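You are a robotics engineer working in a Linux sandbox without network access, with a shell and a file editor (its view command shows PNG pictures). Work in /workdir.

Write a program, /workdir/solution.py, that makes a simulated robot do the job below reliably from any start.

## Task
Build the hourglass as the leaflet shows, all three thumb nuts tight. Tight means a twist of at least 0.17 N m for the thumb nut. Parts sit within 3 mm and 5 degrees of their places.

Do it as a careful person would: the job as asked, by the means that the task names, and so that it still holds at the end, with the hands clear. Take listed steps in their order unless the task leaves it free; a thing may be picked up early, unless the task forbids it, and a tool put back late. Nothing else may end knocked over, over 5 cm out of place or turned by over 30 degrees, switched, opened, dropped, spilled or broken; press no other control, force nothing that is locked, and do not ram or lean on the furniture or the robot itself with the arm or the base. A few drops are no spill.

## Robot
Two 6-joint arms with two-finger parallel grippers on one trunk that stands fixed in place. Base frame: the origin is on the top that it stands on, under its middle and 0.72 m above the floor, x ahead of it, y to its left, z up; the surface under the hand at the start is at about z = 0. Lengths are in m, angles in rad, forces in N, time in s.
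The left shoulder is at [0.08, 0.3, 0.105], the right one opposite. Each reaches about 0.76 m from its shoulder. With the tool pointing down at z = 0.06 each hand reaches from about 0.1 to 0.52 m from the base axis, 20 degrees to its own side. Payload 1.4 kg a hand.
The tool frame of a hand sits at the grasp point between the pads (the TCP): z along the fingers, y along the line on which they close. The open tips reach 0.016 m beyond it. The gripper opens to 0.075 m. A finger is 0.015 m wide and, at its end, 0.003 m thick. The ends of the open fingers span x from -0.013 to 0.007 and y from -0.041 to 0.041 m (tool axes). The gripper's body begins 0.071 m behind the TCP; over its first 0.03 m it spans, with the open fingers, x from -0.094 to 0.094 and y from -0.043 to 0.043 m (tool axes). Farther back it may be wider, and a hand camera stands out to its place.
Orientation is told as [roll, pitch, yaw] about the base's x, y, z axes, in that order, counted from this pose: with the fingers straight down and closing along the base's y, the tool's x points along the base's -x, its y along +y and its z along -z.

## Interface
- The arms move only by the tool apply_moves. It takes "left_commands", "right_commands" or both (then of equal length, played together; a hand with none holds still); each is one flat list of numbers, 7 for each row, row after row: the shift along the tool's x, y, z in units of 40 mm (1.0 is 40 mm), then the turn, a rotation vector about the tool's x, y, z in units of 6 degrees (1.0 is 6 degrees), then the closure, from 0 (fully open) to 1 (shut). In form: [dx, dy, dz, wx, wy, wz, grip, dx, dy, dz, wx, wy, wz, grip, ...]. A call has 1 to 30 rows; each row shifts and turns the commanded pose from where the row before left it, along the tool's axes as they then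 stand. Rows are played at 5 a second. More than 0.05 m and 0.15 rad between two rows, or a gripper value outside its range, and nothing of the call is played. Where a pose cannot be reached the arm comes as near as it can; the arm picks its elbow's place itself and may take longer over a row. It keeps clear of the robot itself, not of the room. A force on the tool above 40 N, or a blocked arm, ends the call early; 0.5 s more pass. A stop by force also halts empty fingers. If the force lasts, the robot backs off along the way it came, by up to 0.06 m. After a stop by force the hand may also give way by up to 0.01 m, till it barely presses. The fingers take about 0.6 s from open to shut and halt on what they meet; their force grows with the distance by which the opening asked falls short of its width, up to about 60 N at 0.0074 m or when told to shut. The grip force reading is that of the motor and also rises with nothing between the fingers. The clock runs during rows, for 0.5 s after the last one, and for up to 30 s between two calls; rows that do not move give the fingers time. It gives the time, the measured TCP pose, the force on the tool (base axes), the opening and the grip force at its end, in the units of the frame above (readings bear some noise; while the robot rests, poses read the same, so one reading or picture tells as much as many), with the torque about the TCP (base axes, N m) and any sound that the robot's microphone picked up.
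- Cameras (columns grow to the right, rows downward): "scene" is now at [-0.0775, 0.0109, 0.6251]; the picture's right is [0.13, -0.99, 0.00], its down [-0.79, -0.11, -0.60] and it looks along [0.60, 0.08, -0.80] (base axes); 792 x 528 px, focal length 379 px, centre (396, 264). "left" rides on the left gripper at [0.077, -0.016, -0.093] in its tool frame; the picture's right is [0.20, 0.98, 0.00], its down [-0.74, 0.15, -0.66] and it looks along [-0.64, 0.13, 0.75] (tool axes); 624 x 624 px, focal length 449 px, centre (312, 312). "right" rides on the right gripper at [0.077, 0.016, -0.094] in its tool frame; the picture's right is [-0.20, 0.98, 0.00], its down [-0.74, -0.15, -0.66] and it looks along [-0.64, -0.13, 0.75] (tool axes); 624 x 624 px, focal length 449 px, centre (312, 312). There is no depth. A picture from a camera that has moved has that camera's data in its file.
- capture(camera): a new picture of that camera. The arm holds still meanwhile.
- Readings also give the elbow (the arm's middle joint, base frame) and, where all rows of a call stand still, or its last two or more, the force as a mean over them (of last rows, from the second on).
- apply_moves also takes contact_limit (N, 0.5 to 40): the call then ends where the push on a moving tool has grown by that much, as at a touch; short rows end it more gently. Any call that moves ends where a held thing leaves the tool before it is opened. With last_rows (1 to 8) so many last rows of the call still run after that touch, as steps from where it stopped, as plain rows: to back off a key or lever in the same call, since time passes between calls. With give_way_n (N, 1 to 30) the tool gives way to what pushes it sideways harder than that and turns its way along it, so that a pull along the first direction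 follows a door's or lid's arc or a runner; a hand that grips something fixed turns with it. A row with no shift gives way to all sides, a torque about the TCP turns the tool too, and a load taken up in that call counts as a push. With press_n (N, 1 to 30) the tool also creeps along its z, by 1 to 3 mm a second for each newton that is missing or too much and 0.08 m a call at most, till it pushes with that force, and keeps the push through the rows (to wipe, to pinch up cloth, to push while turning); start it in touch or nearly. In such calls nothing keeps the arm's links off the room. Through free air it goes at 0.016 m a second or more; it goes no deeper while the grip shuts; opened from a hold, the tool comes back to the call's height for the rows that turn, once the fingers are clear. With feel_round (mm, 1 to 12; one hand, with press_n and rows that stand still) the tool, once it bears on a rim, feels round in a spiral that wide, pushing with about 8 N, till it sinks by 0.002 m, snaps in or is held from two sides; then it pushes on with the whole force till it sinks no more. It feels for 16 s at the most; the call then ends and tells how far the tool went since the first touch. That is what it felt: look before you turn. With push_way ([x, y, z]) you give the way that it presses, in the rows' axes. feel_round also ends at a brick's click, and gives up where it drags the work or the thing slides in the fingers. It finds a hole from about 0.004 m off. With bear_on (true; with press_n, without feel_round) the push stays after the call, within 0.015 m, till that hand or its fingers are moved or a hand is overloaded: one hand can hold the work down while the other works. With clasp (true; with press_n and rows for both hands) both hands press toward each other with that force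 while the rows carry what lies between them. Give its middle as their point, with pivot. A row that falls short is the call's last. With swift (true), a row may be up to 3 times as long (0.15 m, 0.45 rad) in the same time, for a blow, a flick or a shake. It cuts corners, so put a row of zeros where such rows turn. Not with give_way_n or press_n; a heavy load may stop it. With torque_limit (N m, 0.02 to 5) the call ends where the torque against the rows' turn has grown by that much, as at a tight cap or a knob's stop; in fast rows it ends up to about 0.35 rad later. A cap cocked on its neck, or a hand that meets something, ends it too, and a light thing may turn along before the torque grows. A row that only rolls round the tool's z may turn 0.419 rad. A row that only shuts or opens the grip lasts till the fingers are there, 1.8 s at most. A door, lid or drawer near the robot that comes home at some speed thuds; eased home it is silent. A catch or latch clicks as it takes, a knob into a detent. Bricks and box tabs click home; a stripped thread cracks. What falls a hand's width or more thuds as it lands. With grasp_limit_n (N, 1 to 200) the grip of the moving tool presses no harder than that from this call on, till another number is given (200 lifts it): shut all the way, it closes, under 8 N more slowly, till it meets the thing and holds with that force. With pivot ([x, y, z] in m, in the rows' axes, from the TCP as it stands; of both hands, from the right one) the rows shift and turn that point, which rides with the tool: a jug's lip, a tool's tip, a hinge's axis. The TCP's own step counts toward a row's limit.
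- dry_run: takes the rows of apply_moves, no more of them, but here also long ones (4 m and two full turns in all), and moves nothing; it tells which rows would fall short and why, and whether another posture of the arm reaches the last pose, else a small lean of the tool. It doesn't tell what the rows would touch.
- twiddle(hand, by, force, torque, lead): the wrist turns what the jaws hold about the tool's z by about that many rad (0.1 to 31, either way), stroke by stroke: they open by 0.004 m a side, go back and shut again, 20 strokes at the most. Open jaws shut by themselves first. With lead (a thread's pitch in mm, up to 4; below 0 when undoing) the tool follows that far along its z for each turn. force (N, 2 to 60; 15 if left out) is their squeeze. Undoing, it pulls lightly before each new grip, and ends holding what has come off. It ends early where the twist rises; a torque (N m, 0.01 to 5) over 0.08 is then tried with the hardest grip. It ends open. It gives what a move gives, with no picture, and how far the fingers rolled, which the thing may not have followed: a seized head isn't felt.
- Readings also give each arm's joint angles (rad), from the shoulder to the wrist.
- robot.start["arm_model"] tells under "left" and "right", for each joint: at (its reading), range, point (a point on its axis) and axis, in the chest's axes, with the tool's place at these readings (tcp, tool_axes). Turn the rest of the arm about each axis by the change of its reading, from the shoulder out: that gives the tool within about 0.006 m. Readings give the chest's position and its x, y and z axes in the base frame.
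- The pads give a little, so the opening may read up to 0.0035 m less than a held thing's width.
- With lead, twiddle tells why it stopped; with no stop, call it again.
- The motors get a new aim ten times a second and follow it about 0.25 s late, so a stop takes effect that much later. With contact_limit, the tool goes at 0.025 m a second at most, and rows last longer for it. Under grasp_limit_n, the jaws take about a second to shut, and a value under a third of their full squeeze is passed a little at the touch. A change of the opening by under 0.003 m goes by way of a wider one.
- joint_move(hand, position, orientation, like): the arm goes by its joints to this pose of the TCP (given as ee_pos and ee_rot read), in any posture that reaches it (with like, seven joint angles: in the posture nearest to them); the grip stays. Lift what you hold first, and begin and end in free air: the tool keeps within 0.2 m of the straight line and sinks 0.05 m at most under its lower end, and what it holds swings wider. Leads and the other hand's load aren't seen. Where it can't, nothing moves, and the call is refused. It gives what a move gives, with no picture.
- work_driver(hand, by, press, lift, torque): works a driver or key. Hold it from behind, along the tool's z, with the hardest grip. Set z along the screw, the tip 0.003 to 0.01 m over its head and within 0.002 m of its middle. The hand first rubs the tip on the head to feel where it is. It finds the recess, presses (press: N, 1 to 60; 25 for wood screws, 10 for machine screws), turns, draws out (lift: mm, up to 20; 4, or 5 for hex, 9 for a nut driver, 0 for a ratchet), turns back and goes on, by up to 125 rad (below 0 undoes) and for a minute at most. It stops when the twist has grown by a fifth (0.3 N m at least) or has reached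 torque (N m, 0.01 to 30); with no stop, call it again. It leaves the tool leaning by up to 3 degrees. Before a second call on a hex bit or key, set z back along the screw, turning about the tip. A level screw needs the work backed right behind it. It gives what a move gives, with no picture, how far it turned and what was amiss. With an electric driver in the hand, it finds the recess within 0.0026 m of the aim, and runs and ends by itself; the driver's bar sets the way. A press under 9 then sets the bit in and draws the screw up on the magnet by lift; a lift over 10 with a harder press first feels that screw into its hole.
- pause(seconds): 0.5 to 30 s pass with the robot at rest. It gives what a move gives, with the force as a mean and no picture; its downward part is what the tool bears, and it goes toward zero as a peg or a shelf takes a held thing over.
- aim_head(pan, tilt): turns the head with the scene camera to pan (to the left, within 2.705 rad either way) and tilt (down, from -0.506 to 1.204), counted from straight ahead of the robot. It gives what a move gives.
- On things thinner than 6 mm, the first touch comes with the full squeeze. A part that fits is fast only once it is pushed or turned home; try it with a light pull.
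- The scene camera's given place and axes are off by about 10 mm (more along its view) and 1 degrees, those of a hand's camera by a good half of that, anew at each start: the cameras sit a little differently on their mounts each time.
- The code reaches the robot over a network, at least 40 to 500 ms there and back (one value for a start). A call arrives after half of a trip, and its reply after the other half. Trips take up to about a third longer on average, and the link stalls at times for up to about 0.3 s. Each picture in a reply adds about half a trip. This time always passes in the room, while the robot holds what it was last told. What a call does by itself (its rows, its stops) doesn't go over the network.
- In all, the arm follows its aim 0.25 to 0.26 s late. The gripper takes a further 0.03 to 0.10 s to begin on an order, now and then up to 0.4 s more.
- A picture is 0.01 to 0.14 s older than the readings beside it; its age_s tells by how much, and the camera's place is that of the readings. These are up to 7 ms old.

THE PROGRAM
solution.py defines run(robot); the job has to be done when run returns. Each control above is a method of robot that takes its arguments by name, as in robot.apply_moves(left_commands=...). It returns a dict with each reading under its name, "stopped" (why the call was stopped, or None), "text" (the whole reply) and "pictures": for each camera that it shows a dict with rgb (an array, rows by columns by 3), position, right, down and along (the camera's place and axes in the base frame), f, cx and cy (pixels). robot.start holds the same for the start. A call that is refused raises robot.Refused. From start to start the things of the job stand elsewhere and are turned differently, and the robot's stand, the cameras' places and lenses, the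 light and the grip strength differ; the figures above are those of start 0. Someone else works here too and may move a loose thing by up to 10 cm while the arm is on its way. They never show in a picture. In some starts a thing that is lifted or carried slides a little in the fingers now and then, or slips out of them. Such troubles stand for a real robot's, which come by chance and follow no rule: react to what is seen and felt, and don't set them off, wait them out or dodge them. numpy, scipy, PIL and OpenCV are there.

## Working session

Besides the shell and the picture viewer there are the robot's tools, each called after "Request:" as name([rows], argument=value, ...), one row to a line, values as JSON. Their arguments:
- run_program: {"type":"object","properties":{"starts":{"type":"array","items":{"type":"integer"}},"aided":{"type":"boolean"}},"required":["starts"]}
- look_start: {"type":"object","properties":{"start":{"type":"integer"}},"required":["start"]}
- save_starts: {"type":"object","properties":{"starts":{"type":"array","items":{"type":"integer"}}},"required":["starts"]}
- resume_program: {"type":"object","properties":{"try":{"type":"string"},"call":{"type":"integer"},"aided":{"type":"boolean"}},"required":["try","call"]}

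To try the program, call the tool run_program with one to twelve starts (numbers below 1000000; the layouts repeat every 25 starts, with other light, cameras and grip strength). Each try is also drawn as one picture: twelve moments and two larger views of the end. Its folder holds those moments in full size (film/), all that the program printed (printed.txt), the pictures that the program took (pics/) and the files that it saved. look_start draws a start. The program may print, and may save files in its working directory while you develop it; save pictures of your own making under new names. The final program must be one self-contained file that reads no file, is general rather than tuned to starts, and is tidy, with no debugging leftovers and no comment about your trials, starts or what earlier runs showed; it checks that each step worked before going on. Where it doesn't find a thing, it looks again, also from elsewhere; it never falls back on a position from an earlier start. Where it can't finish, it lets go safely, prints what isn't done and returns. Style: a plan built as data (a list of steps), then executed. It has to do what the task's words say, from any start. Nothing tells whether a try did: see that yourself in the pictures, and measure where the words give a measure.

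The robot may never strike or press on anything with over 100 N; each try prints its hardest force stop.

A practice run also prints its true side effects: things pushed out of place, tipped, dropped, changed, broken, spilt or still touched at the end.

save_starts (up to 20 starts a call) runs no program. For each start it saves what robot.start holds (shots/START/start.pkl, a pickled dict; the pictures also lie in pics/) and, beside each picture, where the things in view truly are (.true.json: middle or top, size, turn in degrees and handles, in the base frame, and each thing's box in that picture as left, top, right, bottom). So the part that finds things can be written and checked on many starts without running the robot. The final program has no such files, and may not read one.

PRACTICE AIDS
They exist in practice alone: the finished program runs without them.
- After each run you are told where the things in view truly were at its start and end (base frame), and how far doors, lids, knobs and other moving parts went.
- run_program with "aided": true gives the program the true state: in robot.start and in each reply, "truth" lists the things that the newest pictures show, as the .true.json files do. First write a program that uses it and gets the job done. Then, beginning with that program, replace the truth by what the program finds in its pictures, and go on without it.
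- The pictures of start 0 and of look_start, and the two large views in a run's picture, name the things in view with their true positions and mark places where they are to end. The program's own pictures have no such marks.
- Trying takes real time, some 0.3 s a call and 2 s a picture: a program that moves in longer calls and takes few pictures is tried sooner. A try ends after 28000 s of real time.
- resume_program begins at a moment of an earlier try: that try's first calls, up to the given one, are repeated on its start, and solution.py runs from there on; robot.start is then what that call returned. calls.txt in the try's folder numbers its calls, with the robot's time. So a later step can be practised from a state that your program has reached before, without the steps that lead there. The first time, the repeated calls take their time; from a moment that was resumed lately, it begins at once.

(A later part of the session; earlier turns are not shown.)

```bash
cd /workdir; cat src/90_scout.py src/70_world.py
```

```text
# ---------------------------------------------------------------- scouting

CLEAR_RAYS = unit(np.array([[0, -0.28, 1], [0, -0.52, 1], [-0.4, -0.45, 1], [0.4, -0.45, 1]]))
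SEARCH_ORDER = (FOOT, TOP, LEAFLET, PLANT, COLUMN, BOARD, BULB, CORK, COLLAR, NUT)
PARKED = np.array([0.0, -0.15, 1.3, 1.45, 0.0, 0.0])
TABLE_SPOTS = np.array(list(itertools.product(np.arange(-0.05, 0.85, 0.05),
                                              np.arange(-0.9, 0.9, 0.05), [0.01])))


class Scout:
    """Brings the cameras to where they can see what is needed."""

    def __init__(self, world, movers):
        self.world, self.movers = world, movers
        self.parked, self.calibrated, self.at_work = set(), set(), None
        self.hopes = np.ones(len(TABLE_SPOTS))   # that something there has been overlooked

    def lift_hands(self):
        self.world.take_in("scene", self.world.robot.start["pictures"]["scene"])
        self.comb(SEARCH_ORDER[:4])
        for mover in self.movers.values():
            mover.rise()

    def survey(self):
        """Finds the parts, first with the head's camera and then from nearer by."""
        world = self.world
        self.sweep_head(SEARCH_ORDER[:7], (0.7, -0.7))
        for mover in self.movers.values():
            self.park(mover)
        self.sweep_head(SEARCH_ORDER, (-0.55, 0.1, 0.7))
        if not world.foot.found:
            self.search(FOOT)
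        mover = self.nearest(world.foot.middle)
        self.ready(mover)
        for thing in world.found():
            if thing.found and not thing.seen_near and thing.shape not in SCENERY:
                if norm(thing.middle - mover.arm.base) < 0.75:
                    self.view(mover, thing.middle, 0.3, thing)
                    self.comb(SEARCH_ORDER)
        for thing in world.things:
            if not thing.found and thing.shape not in SCENERY:
                with contextlib.suppress(Trouble):
                    self.search(thing.shape)

    def nearest(self, point):
        """The arm for looking at a point; one that is at work is preferred."""
        return min(self.movers.values(), key=lambda mover: norm(point - mover.arm.base)
                   + 0.1 * (mover in self.parked) - 0.15 * (mover in self.calibrated))

    def make_way(self, mover):
        for other in self.movers.values():
            if other is not mover:
                self.park(other)
        self.parked.discard(mover)
        self.at_work = mover

    def ready(self, mover):
        """Clears the other arm away, and learns this one's errors if they are not known."""
        self.make_way(mover)
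        eyes = []
        for views in range(8 * (mover not in self.calibrated)):
            self.view(mover, self.world.foot.middle, 0.3, self.world.foot, eyes)
            self.comb(SEARCH_ORDER)
            if views >= 2 and mover.arm.knows_tips and self.world.sees(self.world.foot):
                self.calibrated.add(mover)
                break
            if not self.world.foot.found:
                break
        if mover not in self.calibrated:
            raise Trouble("the hand's camera doesn't make out the foot")

    def park(self, mover):
        """Folds an arm up and turns it aside."""
        if mover in self.parked:
            return
        postures = np.tile(PARKED, (14, 1))
        postures[:, 0] = mover.arm.sign * np.arange(14) * 0.11
        clear = mover.room().clearance(postures)
        mover.travel(postures[(clear + 10 * MM * abs(postures[:, 0])).argmax()])
        self.parked.add(mover)

    def glance(self, point):
        """Looks at a point with the head's camera."""
        way = point - self.world.head.pose[:3, 3]
        self.world.robot.aim_head(pan=float(heading(way)),
                                  tilt=float(min(np.arctan2(-way[2], norm(way[:2])), 1.2)))
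        self.world.look("scene")

    def sweep_head(self, shapes, pans):
        for pan in pans:
            self.world.robot.aim_head(pan=pan, tilt=0.9)
            self.world.look("scene")
            self.comb(shapes)

    def comb(self, shapes, fallen=(), around=None):
        """Forgets what is not where it was, and searches the last picture for these shapes."""
        world = self.world
        for thing in world.found():
            built_on = thing is world.foot and world.bulb.fitted
            if thing.parent is world.base and not built_on:
                if thing.misses > min(thing.sightings - 1, 1) or world.is_double(thing):
                    world.forget(thing)
        for shape in shapes:
            columns = [thing.middle for thing in world.loose(COLUMN)]
            if shape is not BOARD:
                world.discover(shape, around=around)
            elif columns:
                world.discover(shape, around=np.median(columns, 0))
            if shape in fallen or shape is BULB and world.pictures > 3:
                world.discover(shape, True, around)
        spots = carry(inverse(world.camera.pose), TABLE_SPOTS)
        seen = world.matcher(None).visible(spots)
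        self.hopes[seen] *= np.clip(1.3 * norm(spots[seen]) - 0.25, 0.15, 0.9)

    def view(self, mover, point, distance, thing=None, eyes=None):
        """Looks at a point with a hand's camera, from elsewhere than the eyes listed."""
        arm, eyes = mover.arm, [] if eyes is None else eyes
        axes, spots, sizes = np.indices((len(HAND_AXES), len(CLEAR_RAYS), 3)).reshape(3, -1)
        cameras, scales = (HAND_AXES @ arm.camera.local)[axes], 1.3 ** sizes
        rays = dot(cameras[:, :3, :3], CLEAR_RAYS[spots, None])
        cameras[:, :3, 3] = point - rays * distance * scales[:, None]
        tools = cameras @ inverse(arm.camera.local)
        postures, spare = arm.solve(tools)
        costs = (6 * scales + 2 * norm((postures - arm.joints) * LEVERS) + 2 * (spots > 0)
                 + 8 * (rays[:, 2] + 0.75) ** 2 + 100 * np.maximum(0.2 - tools[:, 2, 3], 0) ** 1.5
                 + 10 * np.maximum(abs(postures[:, 0]) - 1.2, 0)
                 + np.where((spare > 0.08) & (tools[:, 2, 3] > 0.12), 0, np.inf))
        for eye in eyes:
            costs += 9 * np.exp(-norm(rays - unit(point - eye)) / 0.4)
        best = costs.argsort()[:250]
        best = best[np.isfinite(costs[best])]
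        gap = None if arm.knows_tips else FULL_GAP
        clear = mover.room(gap).clearance(postures[best]) if len(best) else np.zeros(1)
        if clear.max() > 8 * MM:
            wanted = 20 * MM if mover in self.calibrated else 45 * MM
            costs = costs[best] + 1000 * np.maximum(wanted - clear, 0) + 100 * (clear <= 8 * MM)
            for other in self.world.found():
                for solid in other.shape.solids if other is not thing else ():
                    local = carry(inverse(other.pose), np.vstack([point, cameras[best, :3, 3]]))
                    costs += 4 * solid.crosses(local[0], local[1:], 8 * MM)
            self.make_way(mover)
            with contextlib.suppress(Barred):
                mover.travel(postures[best[costs.argmin()]], gap)
        self.world.look(arm.side)
        eyes.append(arm.camera.pose[:3, 3])

    def search(self, shape, around=None):
        """Looks where it is most likely to be, until one more thing of this shape is found."""
        world = self.world
        missing = sum(not thing.found for thing in world.all_of(shape))
        self.hopes = np.maximum(self.hopes / self.hopes[world.in_reach(TABLE_SPOTS)].max(), 0.02)
        if around is not None:
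            self.hopes += 10 * np.exp(-(norm(TABLE_SPOTS[:, :2] - around[:2]) / 0.12) ** 2)
        eyes = []
        for eye in 3 * ["hand"] * world.foot.found + 3 * ["head"] + 9 * ["hand"]:
            spot = self.likeliest_spot(shape)
            if eye == "head":
                for mover in self.movers.values():
                    self.park(mover)
                self.glance(spot)
            else:
                self.view(self.nearest(spot), spot, 0.33, eyes=eyes)
            self.hopes[norm(TABLE_SPOTS - spot) < 0.1] *= 0.5
            self.comb(SEARCH_ORDER, fallen=[shape])
            if sum(not thing.found for thing in world.all_of(shape)) < missing:
                return
        raise Trouble(f"a {shape.name} is nowhere to be seen")

    def likeliest_spot(self, shape):
        world = self.world
        middle = np.mean(world.bench, 0) if world.bench else np.array([0.35, 0, 0])
        odds = (self.hopes * world.in_reach(TABLE_SPOTS, spread_of(shape))
                * np.exp(-(norm(TABLE_SPOTS - middle) / 0.3) ** 2))
        nearness = np.exp(-(norm(TABLE_SPOTS - TABLE_SPOTS[:, None]) / 0.1) ** 2)
        return TABLE_SPOTS[(nearness @ odds).argmax()]
# ------------------------------------------------------------------- world

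INVENTORY = [FOOT, TOP, LEAFLET, BOARD, PLANT, BULB] + 3 * [COLUMN, COLLAR, NUT] + 2 * [CORK]
SCENERY = (LEAFLET, BOARD, PLANT)
WALL_BEHIND_LEAFLET = 0.21


def model_doubt(shape):
    """How far the best fit of a shape's model may lie from the truth."""
    return doubt(4, 4, 1.5, 1.5) if shape in SCENERY else doubt(0.15, 0.3, 0.2, 0.1)


def spread_of(shape):
    """How far from the foot a thing of this shape is looked for."""
    return 0.6 if shape.radius < 0.05 else 0.9


@dataclass
class Rest:
    """A way in which a shape can rest on the table, and how exactly it does."""
    pose: np.ndarray
    sigmas: np.ndarray


def upright_rests(shape):
    if shape in (BULB, COLUMN):
        return [Rest(shift(z=BOARD_HEIGHT * (shape is COLUMN)), doubt(0, 5, 0.2))]
    period, count = {FOOT: (120, 20), TOP: (120, 15), LEAFLET: (180, 40),
                     BOARD: (180, 18)}.get(shape, (0, 1))
    return [Rest(turn(Z, i * period * DEG / count), doubt(0, 0.1, 0.05, period / count))
            for i in range(count)]


def fallen_rests(shape):
    """Lying on its side; the bulb may also lean, and a nut may lie on its dome."""
    if shape not in (BULB, COLUMN, COLLAR, NUT):
        return []
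    pivot = 0.03 if shape is BULB else shape.height / 2
    yaws = np.arange(0, 360 if shape in (BULB, NUT) else 180, 12 if shape.height > 0.1 else 20)
    tilts = {BULB: [(90, 2), (50, 12)]}.get(shape, [(90, 2)])
    rests = [Rest(shift(z=shape.radius) @ turn(Z, yaw * DEG) @ turn(Y, tilt * DEG) @ shift(z=-pivot),
                  doubt(0, 2 + spread / 4, spread, 8))
             for yaw in yaws for tilt, spread in tilts]
    if shape is NUT:
        rests.append(Rest(shift(z=shape.height) @ POINT_DOWN, doubt(0, 1, 10)))
    return rests


class World:
    """The robot, the things about it, and what its cameras tell of them."""

    def __init__(self, robot):
        self.robot = robot
        self.estimate = Estimate()
        self.base, self.head = Anchor(self.estimate), Anchor(self.estimate)
        self.arms = {side: Arm(self.estimate, side, robot.start) for side in ("left", "right")}
        self.cameras = {side: arm.camera for side, arm in self.arms.items()}
        self.cameras["scene"] = Frame(self.head, np.eye(4), doubt(7, 14, 0.7, 0.7))
        self.things = [Thing(self.base, shape) for shape in INVENTORY]
        self.foot, self.top, self.leaflet, self.board, self.plant, self.bulb = self.things[:6]
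        self.bench = []     # where parts were found
        self.table_tones = {}
        self.pictures = 0
        self.eye = self.picture = None

    def all_of(self, shape):
        return [thing for thing in self.things if thing.shape is shape]

    def found(self):
        return [thing for thing in self.things if thing.found]

    def loose(self, shape):
        return [thing for thing in self.all_of(shape) if thing.found and not thing.fitted]

    def assembly(self):
        return [self.foot] + [thing for thing in self.things if thing.fitted and thing.found]

    def sees(self, thing):
        return thing.seen_at == self.pictures

    def padding(self, thing):
        """Room to leave about a thing for what is not known of it."""
        return 8 * MM if thing.shape in SCENERY else 0.0 if thing.seen_near else 4 * MM

    def wall(self):
        """The plane of the wall behind the leaflet, as a normal and an offset."""
        if not self.leaflet.found:
            return np.array([0, 0, 0, 1.0])
        front = self.leaflet.pose
        return np.r_[front[:3, 1], WALL_BEHIND_LEAFLET - front[:3, 1] @ front[:3, 3]]

    def look(self, eye, things=None):
        """Takes a picture and refines these things, or all that it shows."""
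        self.take_in(eye, self.robot.capture(camera=eye)["pictures"][eye], things)

    def take_in(self, eye, shot, things=None):
        told = camera_pose(shot["position"], [shot["right"], shot["down"], shot["along"]])
        self.eye, self.picture = eye, Picture(shot)
        self.pictures += 1
        if eye == "scene":
            self.head.pose = told
        else:
            self.arms[eye].note(told @ inverse(self.arms[eye].mount))
            self.find_fingertips(self.arms[eye])
        self.learn_table_tone()
        for thing in [thing for thing in things or self.found() if not self.observe(thing, True)]:
            self.observe(thing)

    def find_fingertips(self, arm):
        """Learns from the open fingers in the picture how the camera sits on the hand."""
        if arm.knows_tips or arm.gap < FULL_GAP - MM:
            return
        sighting = Matcher(self.picture, OPEN_FINGERS).fit(arm.tips.pose_in(self.camera),
                                                           arm.tips.covariance_in(self.camera))
        if sighting.support > 0.75:
            arm.tips.measure(self.camera, *sighting.softened(doubt(0.1, 0.2, 1.5, 1.5)))
            arm.knows_tips = True

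    @property
    def camera(self):
        return self.cameras[self.eye]

    def learn_table_tone(self):
        spots = np.array(list(itertools.product(np.arange(0.1, 0.55, 0.02),
                                                np.arange(-0.55, 0.55, 0.02), [0])))
        spots = carry(inverse(self.camera.pose), spots)
        spots = spots[self.matcher(None).visible(spots)]
        tones = self.table_tones.setdefault(self.eye, [])
        if len(spots) > 60:
            x, y = self.picture.project(spots).astype(int).T
            tone = self.picture.tone[y, x]
            tone = tone[(tone[:, 2] > 4.2) & (tone[:, 0] > -0.3)]
            if len(tone) > 30:
                tones.append(np.median(tone[tone[:, 0] <= np.median(tone[:, 0]) + 0.02], axis=0))
        self.picture.table_tone = np.median(tones or [[-0.1, -0.03, 4.8]], axis=0)

    def matcher(self, shape, but=None):
        """A matcher for the last picture that knows what stands in the way."""
        screens = [(solid, thing.pose, 0.3 * MM) for thing in self.found() if thing is not but
                   for solid in thing.shape.solids]
        for side, arm in self.arms.items():
            own = side == self.eye
            screens += [(solid, arm.frames[link] @ local, 0.5 * MM if own else 10 * MM)
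                        for name, link, local, solid in arm.body(arm.gap)
                        if not own or name in ("tip", "finger", "palm")]
        camera = self.camera.pose
        intos = [inverse(pose) @ camera for _, pose, _ in screens]
        return Matcher(self.picture, shape,
                       [(solid, into, (solid.centre - into[:3, 3]) @ into[:3, :3], margin)
                        for (solid, _, margin), into in zip(screens, intos)])

    def observe(self, thing, only_if_sure=False):
        """Fits the thing to the last picture; gives whether it was there, or None if hidden."""
        ends = carry(thing.pose_in(self.camera), np.outer([0, 0.5, 1], [0, 0, thing.shape.height]))
        if not self.picture.shows(ends, -100).any():
            return None
        if self.eye != "scene" and not thing.seen_near and only_if_sure:
            thing.loosen(thing.leeway())
        pose, rows = thing.looks(self.camera)
        covariance = (rows @ self.estimate.covariance @ rows.T
                      + np.diag(model_doubt(thing.shape) ** 2))
        stir = twist_axes(thing.parent.pose_in(self.camera)) @ thing.leeway()
        matcher = self.matcher(thing.shape, thing)
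        for scale in (1, 5):
            sighting = matcher.fit(pose, covariance + scale ** 2 * stir @ stir.T)
            if only_if_sure and not (sighting.convincing(thing.shape) and sighting.support > SURE
                                     and sighting.surprise(pose, covariance) < 25):
                return None
            if sighting.convincing(thing.shape, strictly=scale > 1):
                if sighting.surprise(pose, covariance) > 40:
                    thing.loosen(3 * scale * thing.leeway())
                self.accept(thing, sighting)
                return True
            if sighting.shown < 0.6:
                return None
        thing.misses += 1
        return False

    def forget(self, thing):
        stood = thing.found and thing.parent is self.base and thing.sightings > 2
        thing.missed_at = thing.pose if stood else None
        thing.put(self.base, None, np.zeros(6))
        thing.misses, thing.fitted = 0, False
        for other in self.things:
            if other.parent is thing and not other.fitted:
                self.forget(other)

    def accept(self, thing, sighting):
        thing.measure_looks(self.camera, *sighting.softened(model_doubt(thing.shape)))
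        thing.misses, thing.seen_at = 0, self.pictures
        thing.sightings += 1
        if self.eye != "scene" and not thing.seen_near and thing.shape not in SCENERY:
            self.bench.append(thing.middle)
        thing.seen_near |= self.eye != "scene"

    def in_reach(self, spots, spread=0.6):
        """Which places, within the spread of the foot, could hold a part.

        What lies beyond the plant belongs to the next workplace.
        """
        near = np.min([norm(spots[:, :2] - arm.base[:2]) for arm in self.arms.values()], 0)
        inside = (near < 0.85) & (spots[:, 0] > -0.12)
        if self.foot.found:
            inside &= norm(spots[:, :2] - self.foot.middle[:2]) < spread
        if self.leaflet.found:
            front = self.leaflet.pose
            inside &= (spots[:, :2] - front[:2, 3]) @ front[:2, 1] > -WALL_BEHIND_LEAFLET - 0.03
        if self.plant.found and self.foot.found:
            parts = [thing.middle for thing in self.found() if thing.shape not in SCENERY]
            away = unit((self.plant.middle - np.mean(parts, 0))[:2])
            inside &= (spots[:, :2] - self.plant.middle[:2]) @ away < 0.07
        return inside

    def is_taken(self, shape, pose):
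        """Whether something else is known to be where this would be."""
        middle = (pose @ shift(z=min(shape.height / 2, 0.03)))[:3, 3]
        robot = [(arm.base, 0.075) for arm in self.arms.values()] + [(np.zeros(3), 0.06)]
        if any(norm(middle[:2] - centre[:2]) < radius for centre, radius in robot):
            return True
        for thing in self.found():
            local = carry(inverse(thing.pose), middle[None])[0]
            if thing.shape is BOARD:
                if shape in (CORK, TOP, FOOT) and (abs(local[:2]) < [0.09, 0.07]).all():
                    return True
            elif shape not in SCENERY:
                balls = thing.shape.balls
                room = 0.5 * min(shape.radius, 0.06)
                if ((norm(balls[:, :3] - local) < balls[:, 3] + room).any()
                        or thing.shape is TOP and norm(local[:2]) < TOP.radius):
                    return True
        return False

    def discover(self, shape, fallen=False, around=None):
        """Searches the last picture for things of this shape that are not found yet."""
        wanted = [thing for thing in self.all_of(shape) if thing.local is None]
        rests = fallen_rests(shape) if fallen else upright_rests(shape)
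        if not wanted or not rests:
            return
        camera = self.camera.pose
        table = inverse(camera)
        size = 3 * TILE if shape is LEAFLET else TILE
        tiles = np.array(list(itertools.product(np.arange(-0.08, 0.9, size),
                                                np.arange(-0.96, 1.0, size), [0])))
        useful = self.in_reach(tiles, spread_of(shape)) & self.picture.shows(carry(table, tiles), -40)
        if around is not None:
            useful &= norm(tiles[:, :2] - around[:2]) < 0.16
        sightings = []
        for pose, rest in self.candidates(shape, rests, table, tiles[useful, :2], size):
            sigmas = twist_axes(table) * (rest.sigmas + doubt(5, 3, 0.7))
            sighting = self.matcher(shape).fit(pose, sigmas @ sigmas.T)
            if sighting.convincing(shape, strictly=True):
                sightings.append((self.merit(shape, sighting), sighting, rest))
        for merit, sighting, rest in sorted(sightings, key=lambda entry: -entry[0]):
            pose = self.camera.pose @ sighting.pose
            level = rest.pose.copy()
            if fallen:
                level = turn(Z, heading(pose[:3, 2]) - heading(rest.pose[:3, 2])) @ rest.pose
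            elif rest.sigmas[5]:
                level = turn(Z, heading(pose[:3, 0]))
            level[:2, 3] = pose[:2, 3]
            if (wanted and merit > 0 and not self.is_taken(shape, pose)
                    and self.in_reach(pose[None, :3, 3], np.inf)[0]):
                thing = wanted.pop(0)
                thing.put(self.base, level, rest.sigmas * [1, 1, 1, 1, 1, 3] + doubt(50))
                thing.seen_near, thing.sightings = False, 0
                self.accept(thing, sighting)
                if self.is_double(thing):
                    self.forget(thing)
                    wanted.append(thing)
                elif shape in (COLLAR, COLUMN) and fallen and self.points_inward(thing):
                    thing.turn_over()

    def points_inward(self, thing):
        """Whether its upper end lies toward the nearer arm."""
        ways = [thing.middle - arm.base for arm in self.arms.values()]
        return min(ways, key=norm) @ thing.pose[:3, 2] < 0

    def is_double(self, thing):
        """Whether it has turned out to be a thing that was found before."""
        return any(other is not thing and other.found and other.sightings >= thing.sightings
                   and norm(other.middle - thing.middle) < 11 * MM
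                   for other in self.all_of(thing.shape))

    def candidates(self, shape, rests, table, tiles, size):
        """A few promising (pose, rest) for the shape, well apart from each other."""
        matcher = Matcher(self.picture, shape)
        if shape in (FOOT, TOP):
            discs = Matcher(self.picture, DISC).scan(table, upright_rests(DISC), tiles, size, 2)
            tiles = [(inverse(table) @ pose)[:2, 3] for _, pose, _ in discs[:6]]
            scored = matcher.scan(table, rests, tiles, 0.012, 2)
        else:
            level = 8 if shape is LEAFLET else 4 if len(rests) > 1 else 2
            scored = matcher.scan(table, rests, tiles, size, level)
        screened, chosen = self.matcher(shape), []
        for score, pose, rest in scored[:150]:
            ends = carry(pose, np.outer([0.2, 0.8], [0, 0, shape.height]))
            if (score > 0.2 and len(chosen) < 10
                    and all(norm(ends - other).max() > 0.012 for _, _, other in chosen)
                    and screened.visible(ends).any()
                    and not self.is_taken(shape, inverse(table) @ pose)):
                chosen.append((pose, rest, ends))
        return [(pose, rest) for pose, rest, _ in chosen]

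    @staticmethod
    def merit(shape, sighting):
        """Above 0 for a sighting that is good enough to believe with no other evidence."""
        return sighting.support + 0.5 * sighting.tint - (0.6 if shape is BULB else 0.7)
```

```bash
cd /workdir; cat src/80_room.py src/82_motion.py src/60_arm.py
```

```text
# -------------------------------------------------------------------- room

AMPLE = 50 * MM
PADDING = {"link": 6 * MM, "palm": 0.0, "camera": 5 * MM, "finger": 0.0, "tip": 0.0}
HEAD_POLE = np.array([[0, 0, 0.02, 0.055], [-0.04, 0, 0.62, 0.08]]
                     + [[-0.03, 0, z, 0.045] for z in np.arange(0.08, 0.58, 0.04)])
SHOULDER_BALLS = np.array([[0.015, 0, 0.1, 0.054]])
UPPER_ARM_BALLS = np.array([[0, 0, z, 0.04] for z in np.arange(0.04, 0.2, 0.03)])


def balls_of(shape, pose, padding=0.0):
    return np.c_[carry(pose, shape.balls[:, :3]), shape.balls[:, 3] + padding]


def gap_to_balls(body, poses, balls):
    """For each pose of a solid or a load, how far it is from the nearest ball."""
    gaps = np.full(len(poses), AMPLE)
    centres = carry(poses, body.centre[None])[:, 0]
    reach = body.radius + AMPLE + balls[:, 3]
    near = ((balls[:, :3] + reach[:, None] > centres.min(0))
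            & (balls[:, :3] - reach[:, None] < centres.max(0))).all(1)
    balls, reach = balls[near], reach[near]
    squares = (dot(centres, centres)[:, None] - 2 * centres @ balls[:, :3].T
               + dot(balls[:, :3], balls[:, :3]))
    i, j = np.nonzero(squares < reach ** 2)
    local = np.einsum("ki,kij->kj", balls[j, :3] - poses[i, :3, 3], poses[i, :3, :3])
    np.minimum.at(gaps, i, body.distance(local) - balls[j, 3])
    return gaps


class Room:
    """The room about one arm.

    The load is a (thing, pose in the tool) that the hand carries. The fingers may
    come up to the touched things; the fingertips and the load to the grazed ones.
    Only such a hand, or a straddling one, may have things between its open fingers.
    """

    def __init__(self, world, arm, gap, load=None, touched=(), grazed=(), straddling=False):
        self.arm, self.wall = arm, world.wall()
        self.landing = bool(touched or grazed)
        self.parts = arm.body(gap)
        if load is not None:
            self.parts += [("load", TOOL, load[1], solid) for solid in load[0].shape.solids]
        elif not (straddling or self.landing) and gap > MM:
            between_fingers = Solid.box((-0.02, 0.007), (-gap / 2, gap / 2), (-0.07, 0.012))
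            self.parts.append(("tip", TOOL, np.eye(4), between_fingers))
        fixed = [HEAD_POLE] + [other.balls() for other in world.arms.values() if other is not arm]
        fixed += [balls_of(thing.shape, thing.missed_at) for thing in world.things
                  if not thing.found and thing.missed_at is not None]
        things = {thing: balls_of(thing.shape, thing.pose, world.padding(thing))
                  for thing in world.found() if load is None or thing is not load[0]}
        spared = {"finger": touched, "tip": [*touched, *grazed], "load": grazed}
        self.balls = {name: np.vstack(fixed + [balls for thing, balls in things.items()
                                               if thing not in spared.get(name, ())])
                      for name in [*PADDING, "load"]}

    def clearance(self, joints):
        """For each posture, the least distance to anything; below 0 where it collides."""
        frames = link_frames(self.arm.base, joints.reshape(-1, 6))
        wrist_out = dot(frames[:, 4, :3, 3] - self.arm.base, frames[:, 0, :3, 0])
        least = np.minimum(AMPLE, wrist_out - 40 * MM)
        for posture in self.arm.barred:
            least = np.minimum(least, sweep(posture, joints.reshape(-1, 6)) - 25 * MM)
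        own = [(shift(*-self.arm.base), BASE_BALLS), (inverse(frames[:, 0]), SHOULDER_BALLS),
               (inverse(frames[:, 1]), UPPER_ARM_BALLS)]
        for name, link, local, solid in self.parts:
            poses = frames[:, link] @ local
            corners = carry(poses, solid.corners)
            gaps = [gap_to_balls(solid, poses, self.balls[name]),
                    (corners @ self.wall[:3] + self.wall[3]).min(1)]
            if link > 1:
                grazing = self.landing and name in ("tip", "load")
                gaps.append(corners[..., 2].min(1) + 12 * MM * grazing)
            if link == TOOL:
                gaps += [gap_to_balls(solid, into @ poses, balls) for into, balls in own]
            least = np.minimum(least, np.min(gaps, 0) - PADDING.get(name, 0.0))
        return least.reshape(joints.shape[:-1])

    def route(self, start, goal):
        """Postures from the start to the goal, by way of raised postures where that is safer."""
        ends = np.array([start, goal])
        floors = self.clearance(ends) - 1.5 * MM
        costs = {}

        def cost(corners):
            total = 0.0
            for a, b in zip(corners, corners[1:]):
                key = (a.tobytes(), b.tobytes())
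                if key not in costs:
                    postures = between(a, b, 12 * MM)
                    clear = self.clearance(postures)
                    risk = 1 + 40 * np.exp(-np.maximum(clear, 0) / (10 * MM))
                    floor = (floors + 0.07 * sweep(ends, postures[:, None])).min(1)
                    passable = (clear > np.minimum(floor, 5 * MM)).all()
                    costs[key] = risk.mean() * sweep(a, b) if passable else np.inf
                total += costs[key]
                if total >= best_cost:
                    break
            return total

        def raised(joints, angle):
            return np.clip(joints - [0, angle, 0, 0, 0, 0], LOWEST + 0.05, HIGHEST - 0.05)

        lifts = sorted(itertools.product((0, 0.2, 0.45, 0.8), repeat=2), key=sum)
        best, best_cost = None, np.inf
        dice = np.random.default_rng(0)
        for i, lift in zip(range(200), itertools.cycle(lifts)):
            vias = [raised(start, lift[0]), raised(goal, lift[1])]
            if i >= len(lifts):
                if best is not None and (i > 60 or best_cost < 0.3 + 4 * sweep(start, goal)):
                    break
                vias.insert(1, raised(sum(vias) / 2 + 0.35 * dice.standard_normal(6), 0.2))
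            corners = [start, *vias, goal]
            total = cost(corners)
            if total < best_cost:
                best, best_cost = corners, total
        if best is None:
            raise Trouble("there is no free way for the arm")
        return np.vstack([between(a, b, 12 * MM) for a, b in zip(best, best[1:]) if (a != b).any()]
                         or [goal])


LEVERS = np.array([0.42, 0.42, 0.4, 0.25, 0.2, 0.13])


def sweep(start, goal):
    """About how far the hand moves between two postures."""
    return norm((goal - start) * LEVERS)


def between(start, goal, step):
    count = int(sweep(start, goal) / step) + 1
    return np.linspace(start, goal, count + 1)[1:]
# ------------------------------------------------------------------ motion

FRICTION = np.array([0.006, 0.013, 0.014, 0.017, 0.013, 0.012])   # as a lag, rad
STIFFNESS = np.array([80, 80, 80, 10, 10, 10])
LEAST_STEP = 0.0015
ROW_UNITS = np.repeat([40 * MM, 6 * DEG], 3)
JOINT_SETS = np.array(list(itertools.product((False, True), repeat=6))[1:])
FAST, GENTLE, SLOW = 42 * MM, 22 * MM, 7 * MM   # for each row


class Mover:
    """Drives one arm. Its joints are soft and stick, so each is aimed beyond its goal."""

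    def __init__(self, world, arm):
        self.world, self.robot, self.arm = world, world.robot, arm
        self.aims = arm.motors.copy()
        self.ways = np.zeros(6, int)                            # how each joint last moved
        self.lags = np.array([0 * FRICTION, FRICTION, -FRICTION])   # indexed by way
        self.closure = 1 - min(arm.gap / FULL_GAP, 1)
        self.reading = None

    def room(self, gap=None, straddling=False):
        held = self.arm.held
        return Room(self.world, self.arm, gap or self.arm.gap, held and (held, held.local),
                    straddling=straddling)

    def play(self, aims, **options):
        """Sends the motors' aims, one for each row."""
        arm, steps = self.arm, [self.aims]
        for aim in aims:
            whole = twist_to(arm.tool_at(aim), arm.tool_at(steps[-1]))
            count = int(max(norm(whole[:3]) / 0.045, norm(whole[3:]) / 0.135)) + 1
            steps += list(np.linspace(steps[-1], aim, count + 1)[1:])
        for chunk in np.array_split(steps[1:], (len(steps) + 28) // 30):
            tools = arm.tool_at(np.vstack([self.aims, chunk]))
            rows = [[*twist_to(step, np.eye(4)) / ROW_UNITS, self.closure]
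                    for step in inverse(tools[:-1]) @ tools[1:]]
            commands = {arm.side + "_commands": np.ravel(rows).tolist()}
            if sweep(self.aims, chunk).max() > 30 * MM:
                self.rehearse(commands, chunk)
            self.reading, self.aims = self.robot.apply_moves(**commands, **options), chunk[-1]
            arm.read(self.reading)
            if self.reading["stopped"] or "out of reach" in self.reading["text"]:
                why = self.reading["stopped"] or "out of reach"
                self.restart()
                raise Stopped(f"the {arm.side} arm was stopped: {why}")

    def rehearse(self, commands, aims):
        """Asks the robot whether it can play these rows."""
        answer = self.robot.dry_run(**commands).get(self.arm.side + " hand would fall short")
        first = re.search(r"row (\d+)", str(answer))
        if first:
            arm = self.arm
            arm.barred.append(aims[int(first[1]) - 1] + arm.joints - arm.motors)
            raise Barred(f"the {arm.side} arm can't go the way that was planned")

    def restart(self):
        """After a stop, makes the place where the hand is its aim."""
        side = self.arm.side
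        self.aims, self.ways = self.arm.motors.copy(), np.zeros(6, int)
        try:
            self.arm.read(self.robot.joint_move(
                hand=side, position=list(self.reading[side + "_ee_pos"]),
                orientation=list(self.reading[side + "_ee_rot"]),
                like=list(self.reading[side + "_joint angles"])))
        except self.robot.Refused:
            pass

    def sag(self, joints):
        return self.arm.load_torques(joints) / STIFFNESS

    def lag(self):
        """How far each joint is aimed beyond where it is, apart from the load's weight."""
        return self.aims + self.sag(self.arm.joints) - self.arm.motors

    def follow(self, postures, pace=GENTLE, free=True, **options):
        """Moves through true postures at a pace, or a pace for each posture."""
        postures = np.vstack([self.arm.joints, postures])
        lengths = np.r_[0, np.cumsum(norm(np.diff(postures, axis=0) * LEVERS) + 1e-9)]
        paces = np.broadcast_to(pace, len(postures) - 1)
        aims, reached, moved, mark = [], postures[0], np.zeros(6, bool), 0.0
        before = self.arm.motors
        while mark < lengths[-1]:
            ahead = (lengths[1:] >= mark) & (lengths[:-1] <= mark + 50 * MM)
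            mark += min(paces[ahead].min(), 10 * MM + mark, 3 * MM + 0.55 * (lengths[-1] - mark))
            joints = np.array([np.interp(mark, lengths, column) for column in postures.T])
            change = joints - reached
            going = (abs(change) > LEAST_STEP) | (moved & (change * self.ways > 0))
            self.ways = np.where(going, np.sign(change).astype(int), self.ways)
            reached, moved = np.where(going, joints, reached), moved | going
            aim = self.arm.motors_for(reached) + self.lags[self.ways, range(6)] - self.sag(reached)
            aims.append(np.clip(np.where(moved, aim, self.aims), LOWEST, HIGHEST))
        self.play(aims + aims[-1:], **options)
        if free:
            self.learn_lags(before)

    def learn_lags(self, before):
        for joint, lag in enumerate(self.lag()):
            way = self.ways[joint]
            if (self.arm.motors[joint] - before[joint]) * way > LEAST_STEP:
                usual = way * FRICTION[joint]
                lag = np.clip(lag, usual - 1.2 * FRICTION[joint], usual + 1.2 * FRICTION[joint])
                self.lags[way, joint] += 0.6 * (lag - self.lags[way, joint])

    def travel(self, goal, gap=None):
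        """Goes to a posture by a way that keeps clear of everything, with the jaws set so."""
        arm = self.arm
        gap = arm.gap if gap is None else gap
        widest = max(gap, arm.gap)
        if not arm.held and self.room(widest).clearance(arm.joints) < 6 * MM:
            self.withdraw(widest)
        if abs(gap - arm.gap) > 2 * MM:
            if self.room(widest).clearance(arm.joints) < 0:
                raise Trouble("there is no room to move the fingers")
            self.open_to(gap)
        fastest = FAST if arm.held is None or arm.held.shape.mass < 0.1 else GENTLE
        for last in (False, False, False, True):
            room = self.room()
            postures = room.route(arm.joints, goal)
            paces = np.clip(SLOW + 0.8 * room.clearance(postures), SLOW, fastest)
            try:
                return self.follow(postures, paces)
            except Barred:
                if last or self.room().clearance(goal) < 0:
                    raise

    def glide(self, tools, pace=GENTLE, free=True, **options):
        """Moves the tool along straight lines through these poses."""
        poses = [self.arm.pose]
        for tool in np.reshape(tools, (-1, 4, 4)):
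            whole = twist_to(tool, poses[-1])
            count = int(norm(whole[:3]) / (15 * MM) + norm(whole[3:]) / 0.1) + 1
            poses += list(nudge(poses[-1], np.linspace(0, 1, count + 1)[1:, None] * whole))
        postures, spare = self.arm.solve(np.array(poses[1:]))
        if spare.min() < -0.01:
            raise Trouble("the hand can't go straight on from here")
        self.follow(postures, pace, free, **options)

    def withdraw(self, gap=None):
        """Draws the hand straight out of a tight spot, to where it has room for this gap."""
        back = -self.arm.pose[:3, 2]
        level = unit(back * [1, 1, 0])
        ways = unit(np.array([UP, back, UP + back, level + 0.2 * UP, level + UP]))
        lengths = np.arange(5, 200, 10) * MM
        tools = shift(*(ways[:, None] * lengths[:, None]).T).swapaxes(0, 1) @ self.arm.pose
        postures, spare = self.arm.solve(tools)
        clear = self.room(straddling=True).clearance(postures)
        costs = np.cumsum(np.where(spare > 0.02, np.exp(-clear / (4 * MM)) + 0.1, np.inf), 1)
        costs += 30 * np.exp(-self.room(gap).clearance(postures) / (10 * MM))
        way, end = np.unravel_index(costs.argmin(), costs.shape)
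        if np.isfinite(costs[way, end]):
            self.follow(postures[way, :end + 1], GENTLE * 0.7)

    def rise(self, height=0.29):
        """Lifts the hand straight up; it must lean outward to get so high."""
        start, postures = self.arm.pose, []
        outward = turn(Z, self.arm.joints[0])
        leans = outward @ turn(Y, -np.arange(0, 1.2, 0.01)) @ inverse(outward)
        for z in np.linspace(start[2, 3], height, 12)[1:]:
            tools = leans @ start
            tools[:, :3, 3] = *start[:2, 3], z
            joints, spare = self.arm.solve(tools)
            postures.append(joints[(spare > 0.04).argmax()])
        self.follow(np.array(postures))

    def settle(self, goal, point, scale):
        """Brings the tool to the goal by small steps of as few joints as will do.

        The scale maps an error, as a twist about the point, to one that is small
        enough below 1. Gives whether it became so.
        """
        scale = scale @ twist_about(point)
        stuck = np.zeros(6)
        for _ in range(7):
            error = scale @ twist_about(-self.arm.pose[:3, 3]) @ twist_to(goal, self.arm.pose)
            if norm(error) < 1:
                return True
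            steps = self.best_steps(scale @ self.arm.twists, error)
            ways = np.sign(steps).astype(int)
            onward = ways == self.ways
            lags = np.where(onward, ways * np.maximum(ways * self.lag(), 0.6 * FRICTION),
                            0.8 * self.lags[ways, range(6)])
            aim = self.arm.motors + steps + lags + stuck * ways - self.sag(self.arm.joints)
            aim = np.clip(np.where(ways != 0, aim, self.aims), LOWEST, HIGHEST)
            before, self.ways = self.arm.motors, np.where(ways != 0, ways, self.ways)
            self.play([aim, aim])
            self.learn_lags(before)
            stuck = 0.001 * ((ways != 0) & (abs(self.arm.motors - before) < 0.0002))
        return False

    def best_steps(self, effects, error):
        """Steps that undo the error, counting what each joint adds by stopping inexactly."""
        columns = effects * JOINT_SETS[:, None]
        rows = np.swapaxes(columns, 1, 2)
        steps = np.linalg.solve(rows @ columns + np.eye(6) / 0.05 ** 2, rows @ error[:, None])
        left = error - (columns @ steps)[..., 0]
        scatter = np.where(steps[..., 0] * self.ways > 0, 0.0008, 0.0016) * norm(rows)
        return steps[(dot(left, left) + dot(scatter, scatter)).argmin(), :, 0]

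    def shut(self, force):
        self.closure = 1.0
        self.play([self.aims] * 2, grasp_limit_n=force)

    def open_to(self, gap):
        self.closure = 1 - min(gap / FULL_GAP, 1)
        self.play([self.aims])


def tolerance(across, up, tilt, spin):
    """A scale for Mover.settle, from mm and degrees."""
    return np.diag(1 / doubt(across, up, tilt, spin))
# -------------------------------------------------------------------- arms

CAMERA_AXES = np.array([[0.203, 0.9792, 0], [-0.7384, 0.1531, -0.6567], [-0.6431, 0.1332, 0.7541]])
CAMERA_PLACES = {"left": (0.0773, -0.0161, -0.094), "right": (0.0775, 0.016, -0.0925)}
CAMERA_BODY = Solid.box((-0.016, 0.016), (-0.016, 0.016), (-0.026, 0.002))
BASE_BALLS = np.array([[0, 0, 0.034, 0.053], [0, 0.076, 0.021, 0.05], [0, -0.076, 0.021, 0.05]])
LINK_MASSES = [(1, 1.3, (0, 0, UPPER_ARM / 2)), (2, 1.0, (0, 0, FOREARM / 2)),
               (3, 0.45, (0, 0, WRIST / 2)), (5, 0.9, (0.008, 0, 0.06))]
OFFSET_DOUBT = np.array([1.5, 1.8, 2.0, 2.2, 2.0, 2.5]) * DEG
SLACK_DOUBT = np.array([0.1, 0.12, 0.15, 0.2, 0.15, 0.2]) * DEG
FLEX = np.array([0, 0.05, 0.2, 0.3, 0.2, 0]) * DEG    # per N m
FLEX_DOUBT = np.array([0, 0.08, 0.25, 0.5, 0.4, 0.4]) * DEG


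def orthonormal(matrix):
    left, _, right = np.linalg.svd(matrix)
    return left @ right


def camera_pose(position, axes):
    pose = shift(*position)
    pose[:3, :3] = orthonormal(np.array(axes, float).T)
    return pose


class Arm(Posed):
    """An arm: what its motors read, where it truly is, and what it was last told.

    A true joint angle is the motor's plus a fixed offset, a slack that changes
    with the posture, and a flex that grows with the weight on the joint.
    """

    def __init__(self, estimate, side, reading):
        self.estimate, self.side = estimate, side
        self.sign = 1 if side == "left" else -1
        self.base = np.array([0.06, 0.3 * self.sign, 0.0])
        self.errors = np.array([np.zeros(6), np.zeros(6), FLEX])
        self.slot = estimate.enrol(self, np.r_[OFFSET_DOUBT, SLACK_DOUBT, FLEX_DOUBT])
        mirror = np.array([[1, self.sign, 1]])
        self.mount = camera_pose(CAMERA_PLACES[side], CAMERA_AXES * mirror * [[self.sign], [1], [1]])
        self.camera = Frame(self, self.mount, doubt(5.5, 5.5, 0.45, 0.45))
        self.tips = Frame(self, np.eye(4), np.zeros(6))
        self.knows_tips = False
        self.held = self.motors = None
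        self.barred = []    # postures that the robot has declined
        self.read(reading)

    def tool_at(self, joints):
        return link_frames(self.base, joints)[..., TOOL, :, :]

    def solve(self, tools):
        """The joints for tool poses, and their room to the nearest limit (below 0: no way)."""
        joints, stretch = solve_joints(self.base, tools)
        motors = joints - self.errors[0]
        return joints, np.minimum(np.minimum(motors - LOWEST, HIGHEST - motors).min(-1), stretch)

    def read(self, reading):
        roll, pitch, yaw = reading[self.side + "_ee_rot"]
        self.gap = reading[self.side + "_finger_gap"]
        self.note(shift(*reading[self.side + "_ee_pos"])
                  @ turn(Z, yaw) @ turn(Y, pitch) @ turn(X, roll) @ POINT_DOWN)

    def note(self, tool):
        """Takes in the tool's pose as the motors tell it."""
        motors = self.solve(tool)[0]
        if self.motors is not None:
            keep = np.exp(-norm(motors - self.motors) / 0.8 - 0.002)
            self.estimate.loosen(slice(self.slot.start + 6, self.slot.start + 12),
                                 SLACK_DOUBT * np.sqrt(1 - keep ** 2), keep)
            self.errors[1] *= keep
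        self.motors = motors
        self.torques = self.weight_torques(motors) + self.load_torques(motors)
        self.correct(np.zeros(18))

    def torques_of(self, joints, masses):
        frames, twists = link_frames(self.base, joints), joint_twists(self.base, joints)
        torques = np.zeros(6)
        for link, mass, centre in masses:
            point = (frames[link] @ shift(*centre))[:3, 3]
            torques[:link + 1] -= 9.81 * mass * (twist_about(point) @ twists)[2, :link + 1]
        return torques

    def weight_torques(self, joints):
        return self.torques_of(joints, LINK_MASSES)

    def load_torques(self, joints):
        if self.held is None:
            return np.zeros(6)
        centre = (self.held.local @ shift(z=min(self.held.shape.height / 2, 0.05)))[:3, 3]
        return self.torques_of(joints, [(TOOL, self.held.shape.mass, centre)])

    def motors_for(self, joints):
        """The motor angles that give these true joint angles."""
        offset, slack, flex = self.errors
        return joints - offset - slack - flex * (self.weight_torques(joints)
                                                 + self.load_torques(joints))

    def correct(self, step):
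        self.errors += step.reshape(3, 6)
        offset, slack, flex = self.errors
        self.joints = self.motors + offset + slack + flex * self.torques
        self.frames = link_frames(self.base, self.joints)
        self.pose = self.frames[TOOL]
        self.twists = joint_twists(self.base, self.joints)

    def jacobian(self):
        rows = np.zeros((6, len(self.estimate.covariance)))
        rows[:, self.slot] = np.c_[self.twists, self.twists, self.twists * self.torques]
        return rows

    def body(self, gap):
        """Its solids as (name, link, pose on the link, solid)."""
        parts = [("link", link, np.eye(4), solid) for link, solid in LINKS]
        parts += [("palm", TOOL, np.eye(4), solid) for solid in (PALM, MOTOR)]
        parts.append(("camera", TOOL, self.camera.local, CAMERA_BODY))
        parts.append(("camera", TOOL, shift(0, self.mount[1, 3] / 2, 0), CAMERA_STALK))
        for side in (1, -1):
            aside = shift(y=side * gap / 2)
            parts += [("tip", TOOL, aside, FINGERTIPS[side]),
                      ("finger", TOOL, aside, FINGER_ROOTS[side])]
        return parts

    def balls(self):
        """Roughly the room that it takes, for the other arm."""
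        knots = np.vstack([self.base, self.frames[[1, 2, 3, 5], :3, 3],
                           carry(self.pose, np.array([[-CRANK, 0, -0.07], [0, 0, -0.03]]))])
        centres = np.vstack([np.linspace(a, b, 6) for a, b in zip(knots, knots[1:])]
                            + [self.camera.pose[:3, 3]])
        return np.vstack([np.c_[centres, np.full(len(centres), 0.07)], BASE_BALLS + [*self.base, 0]])
```

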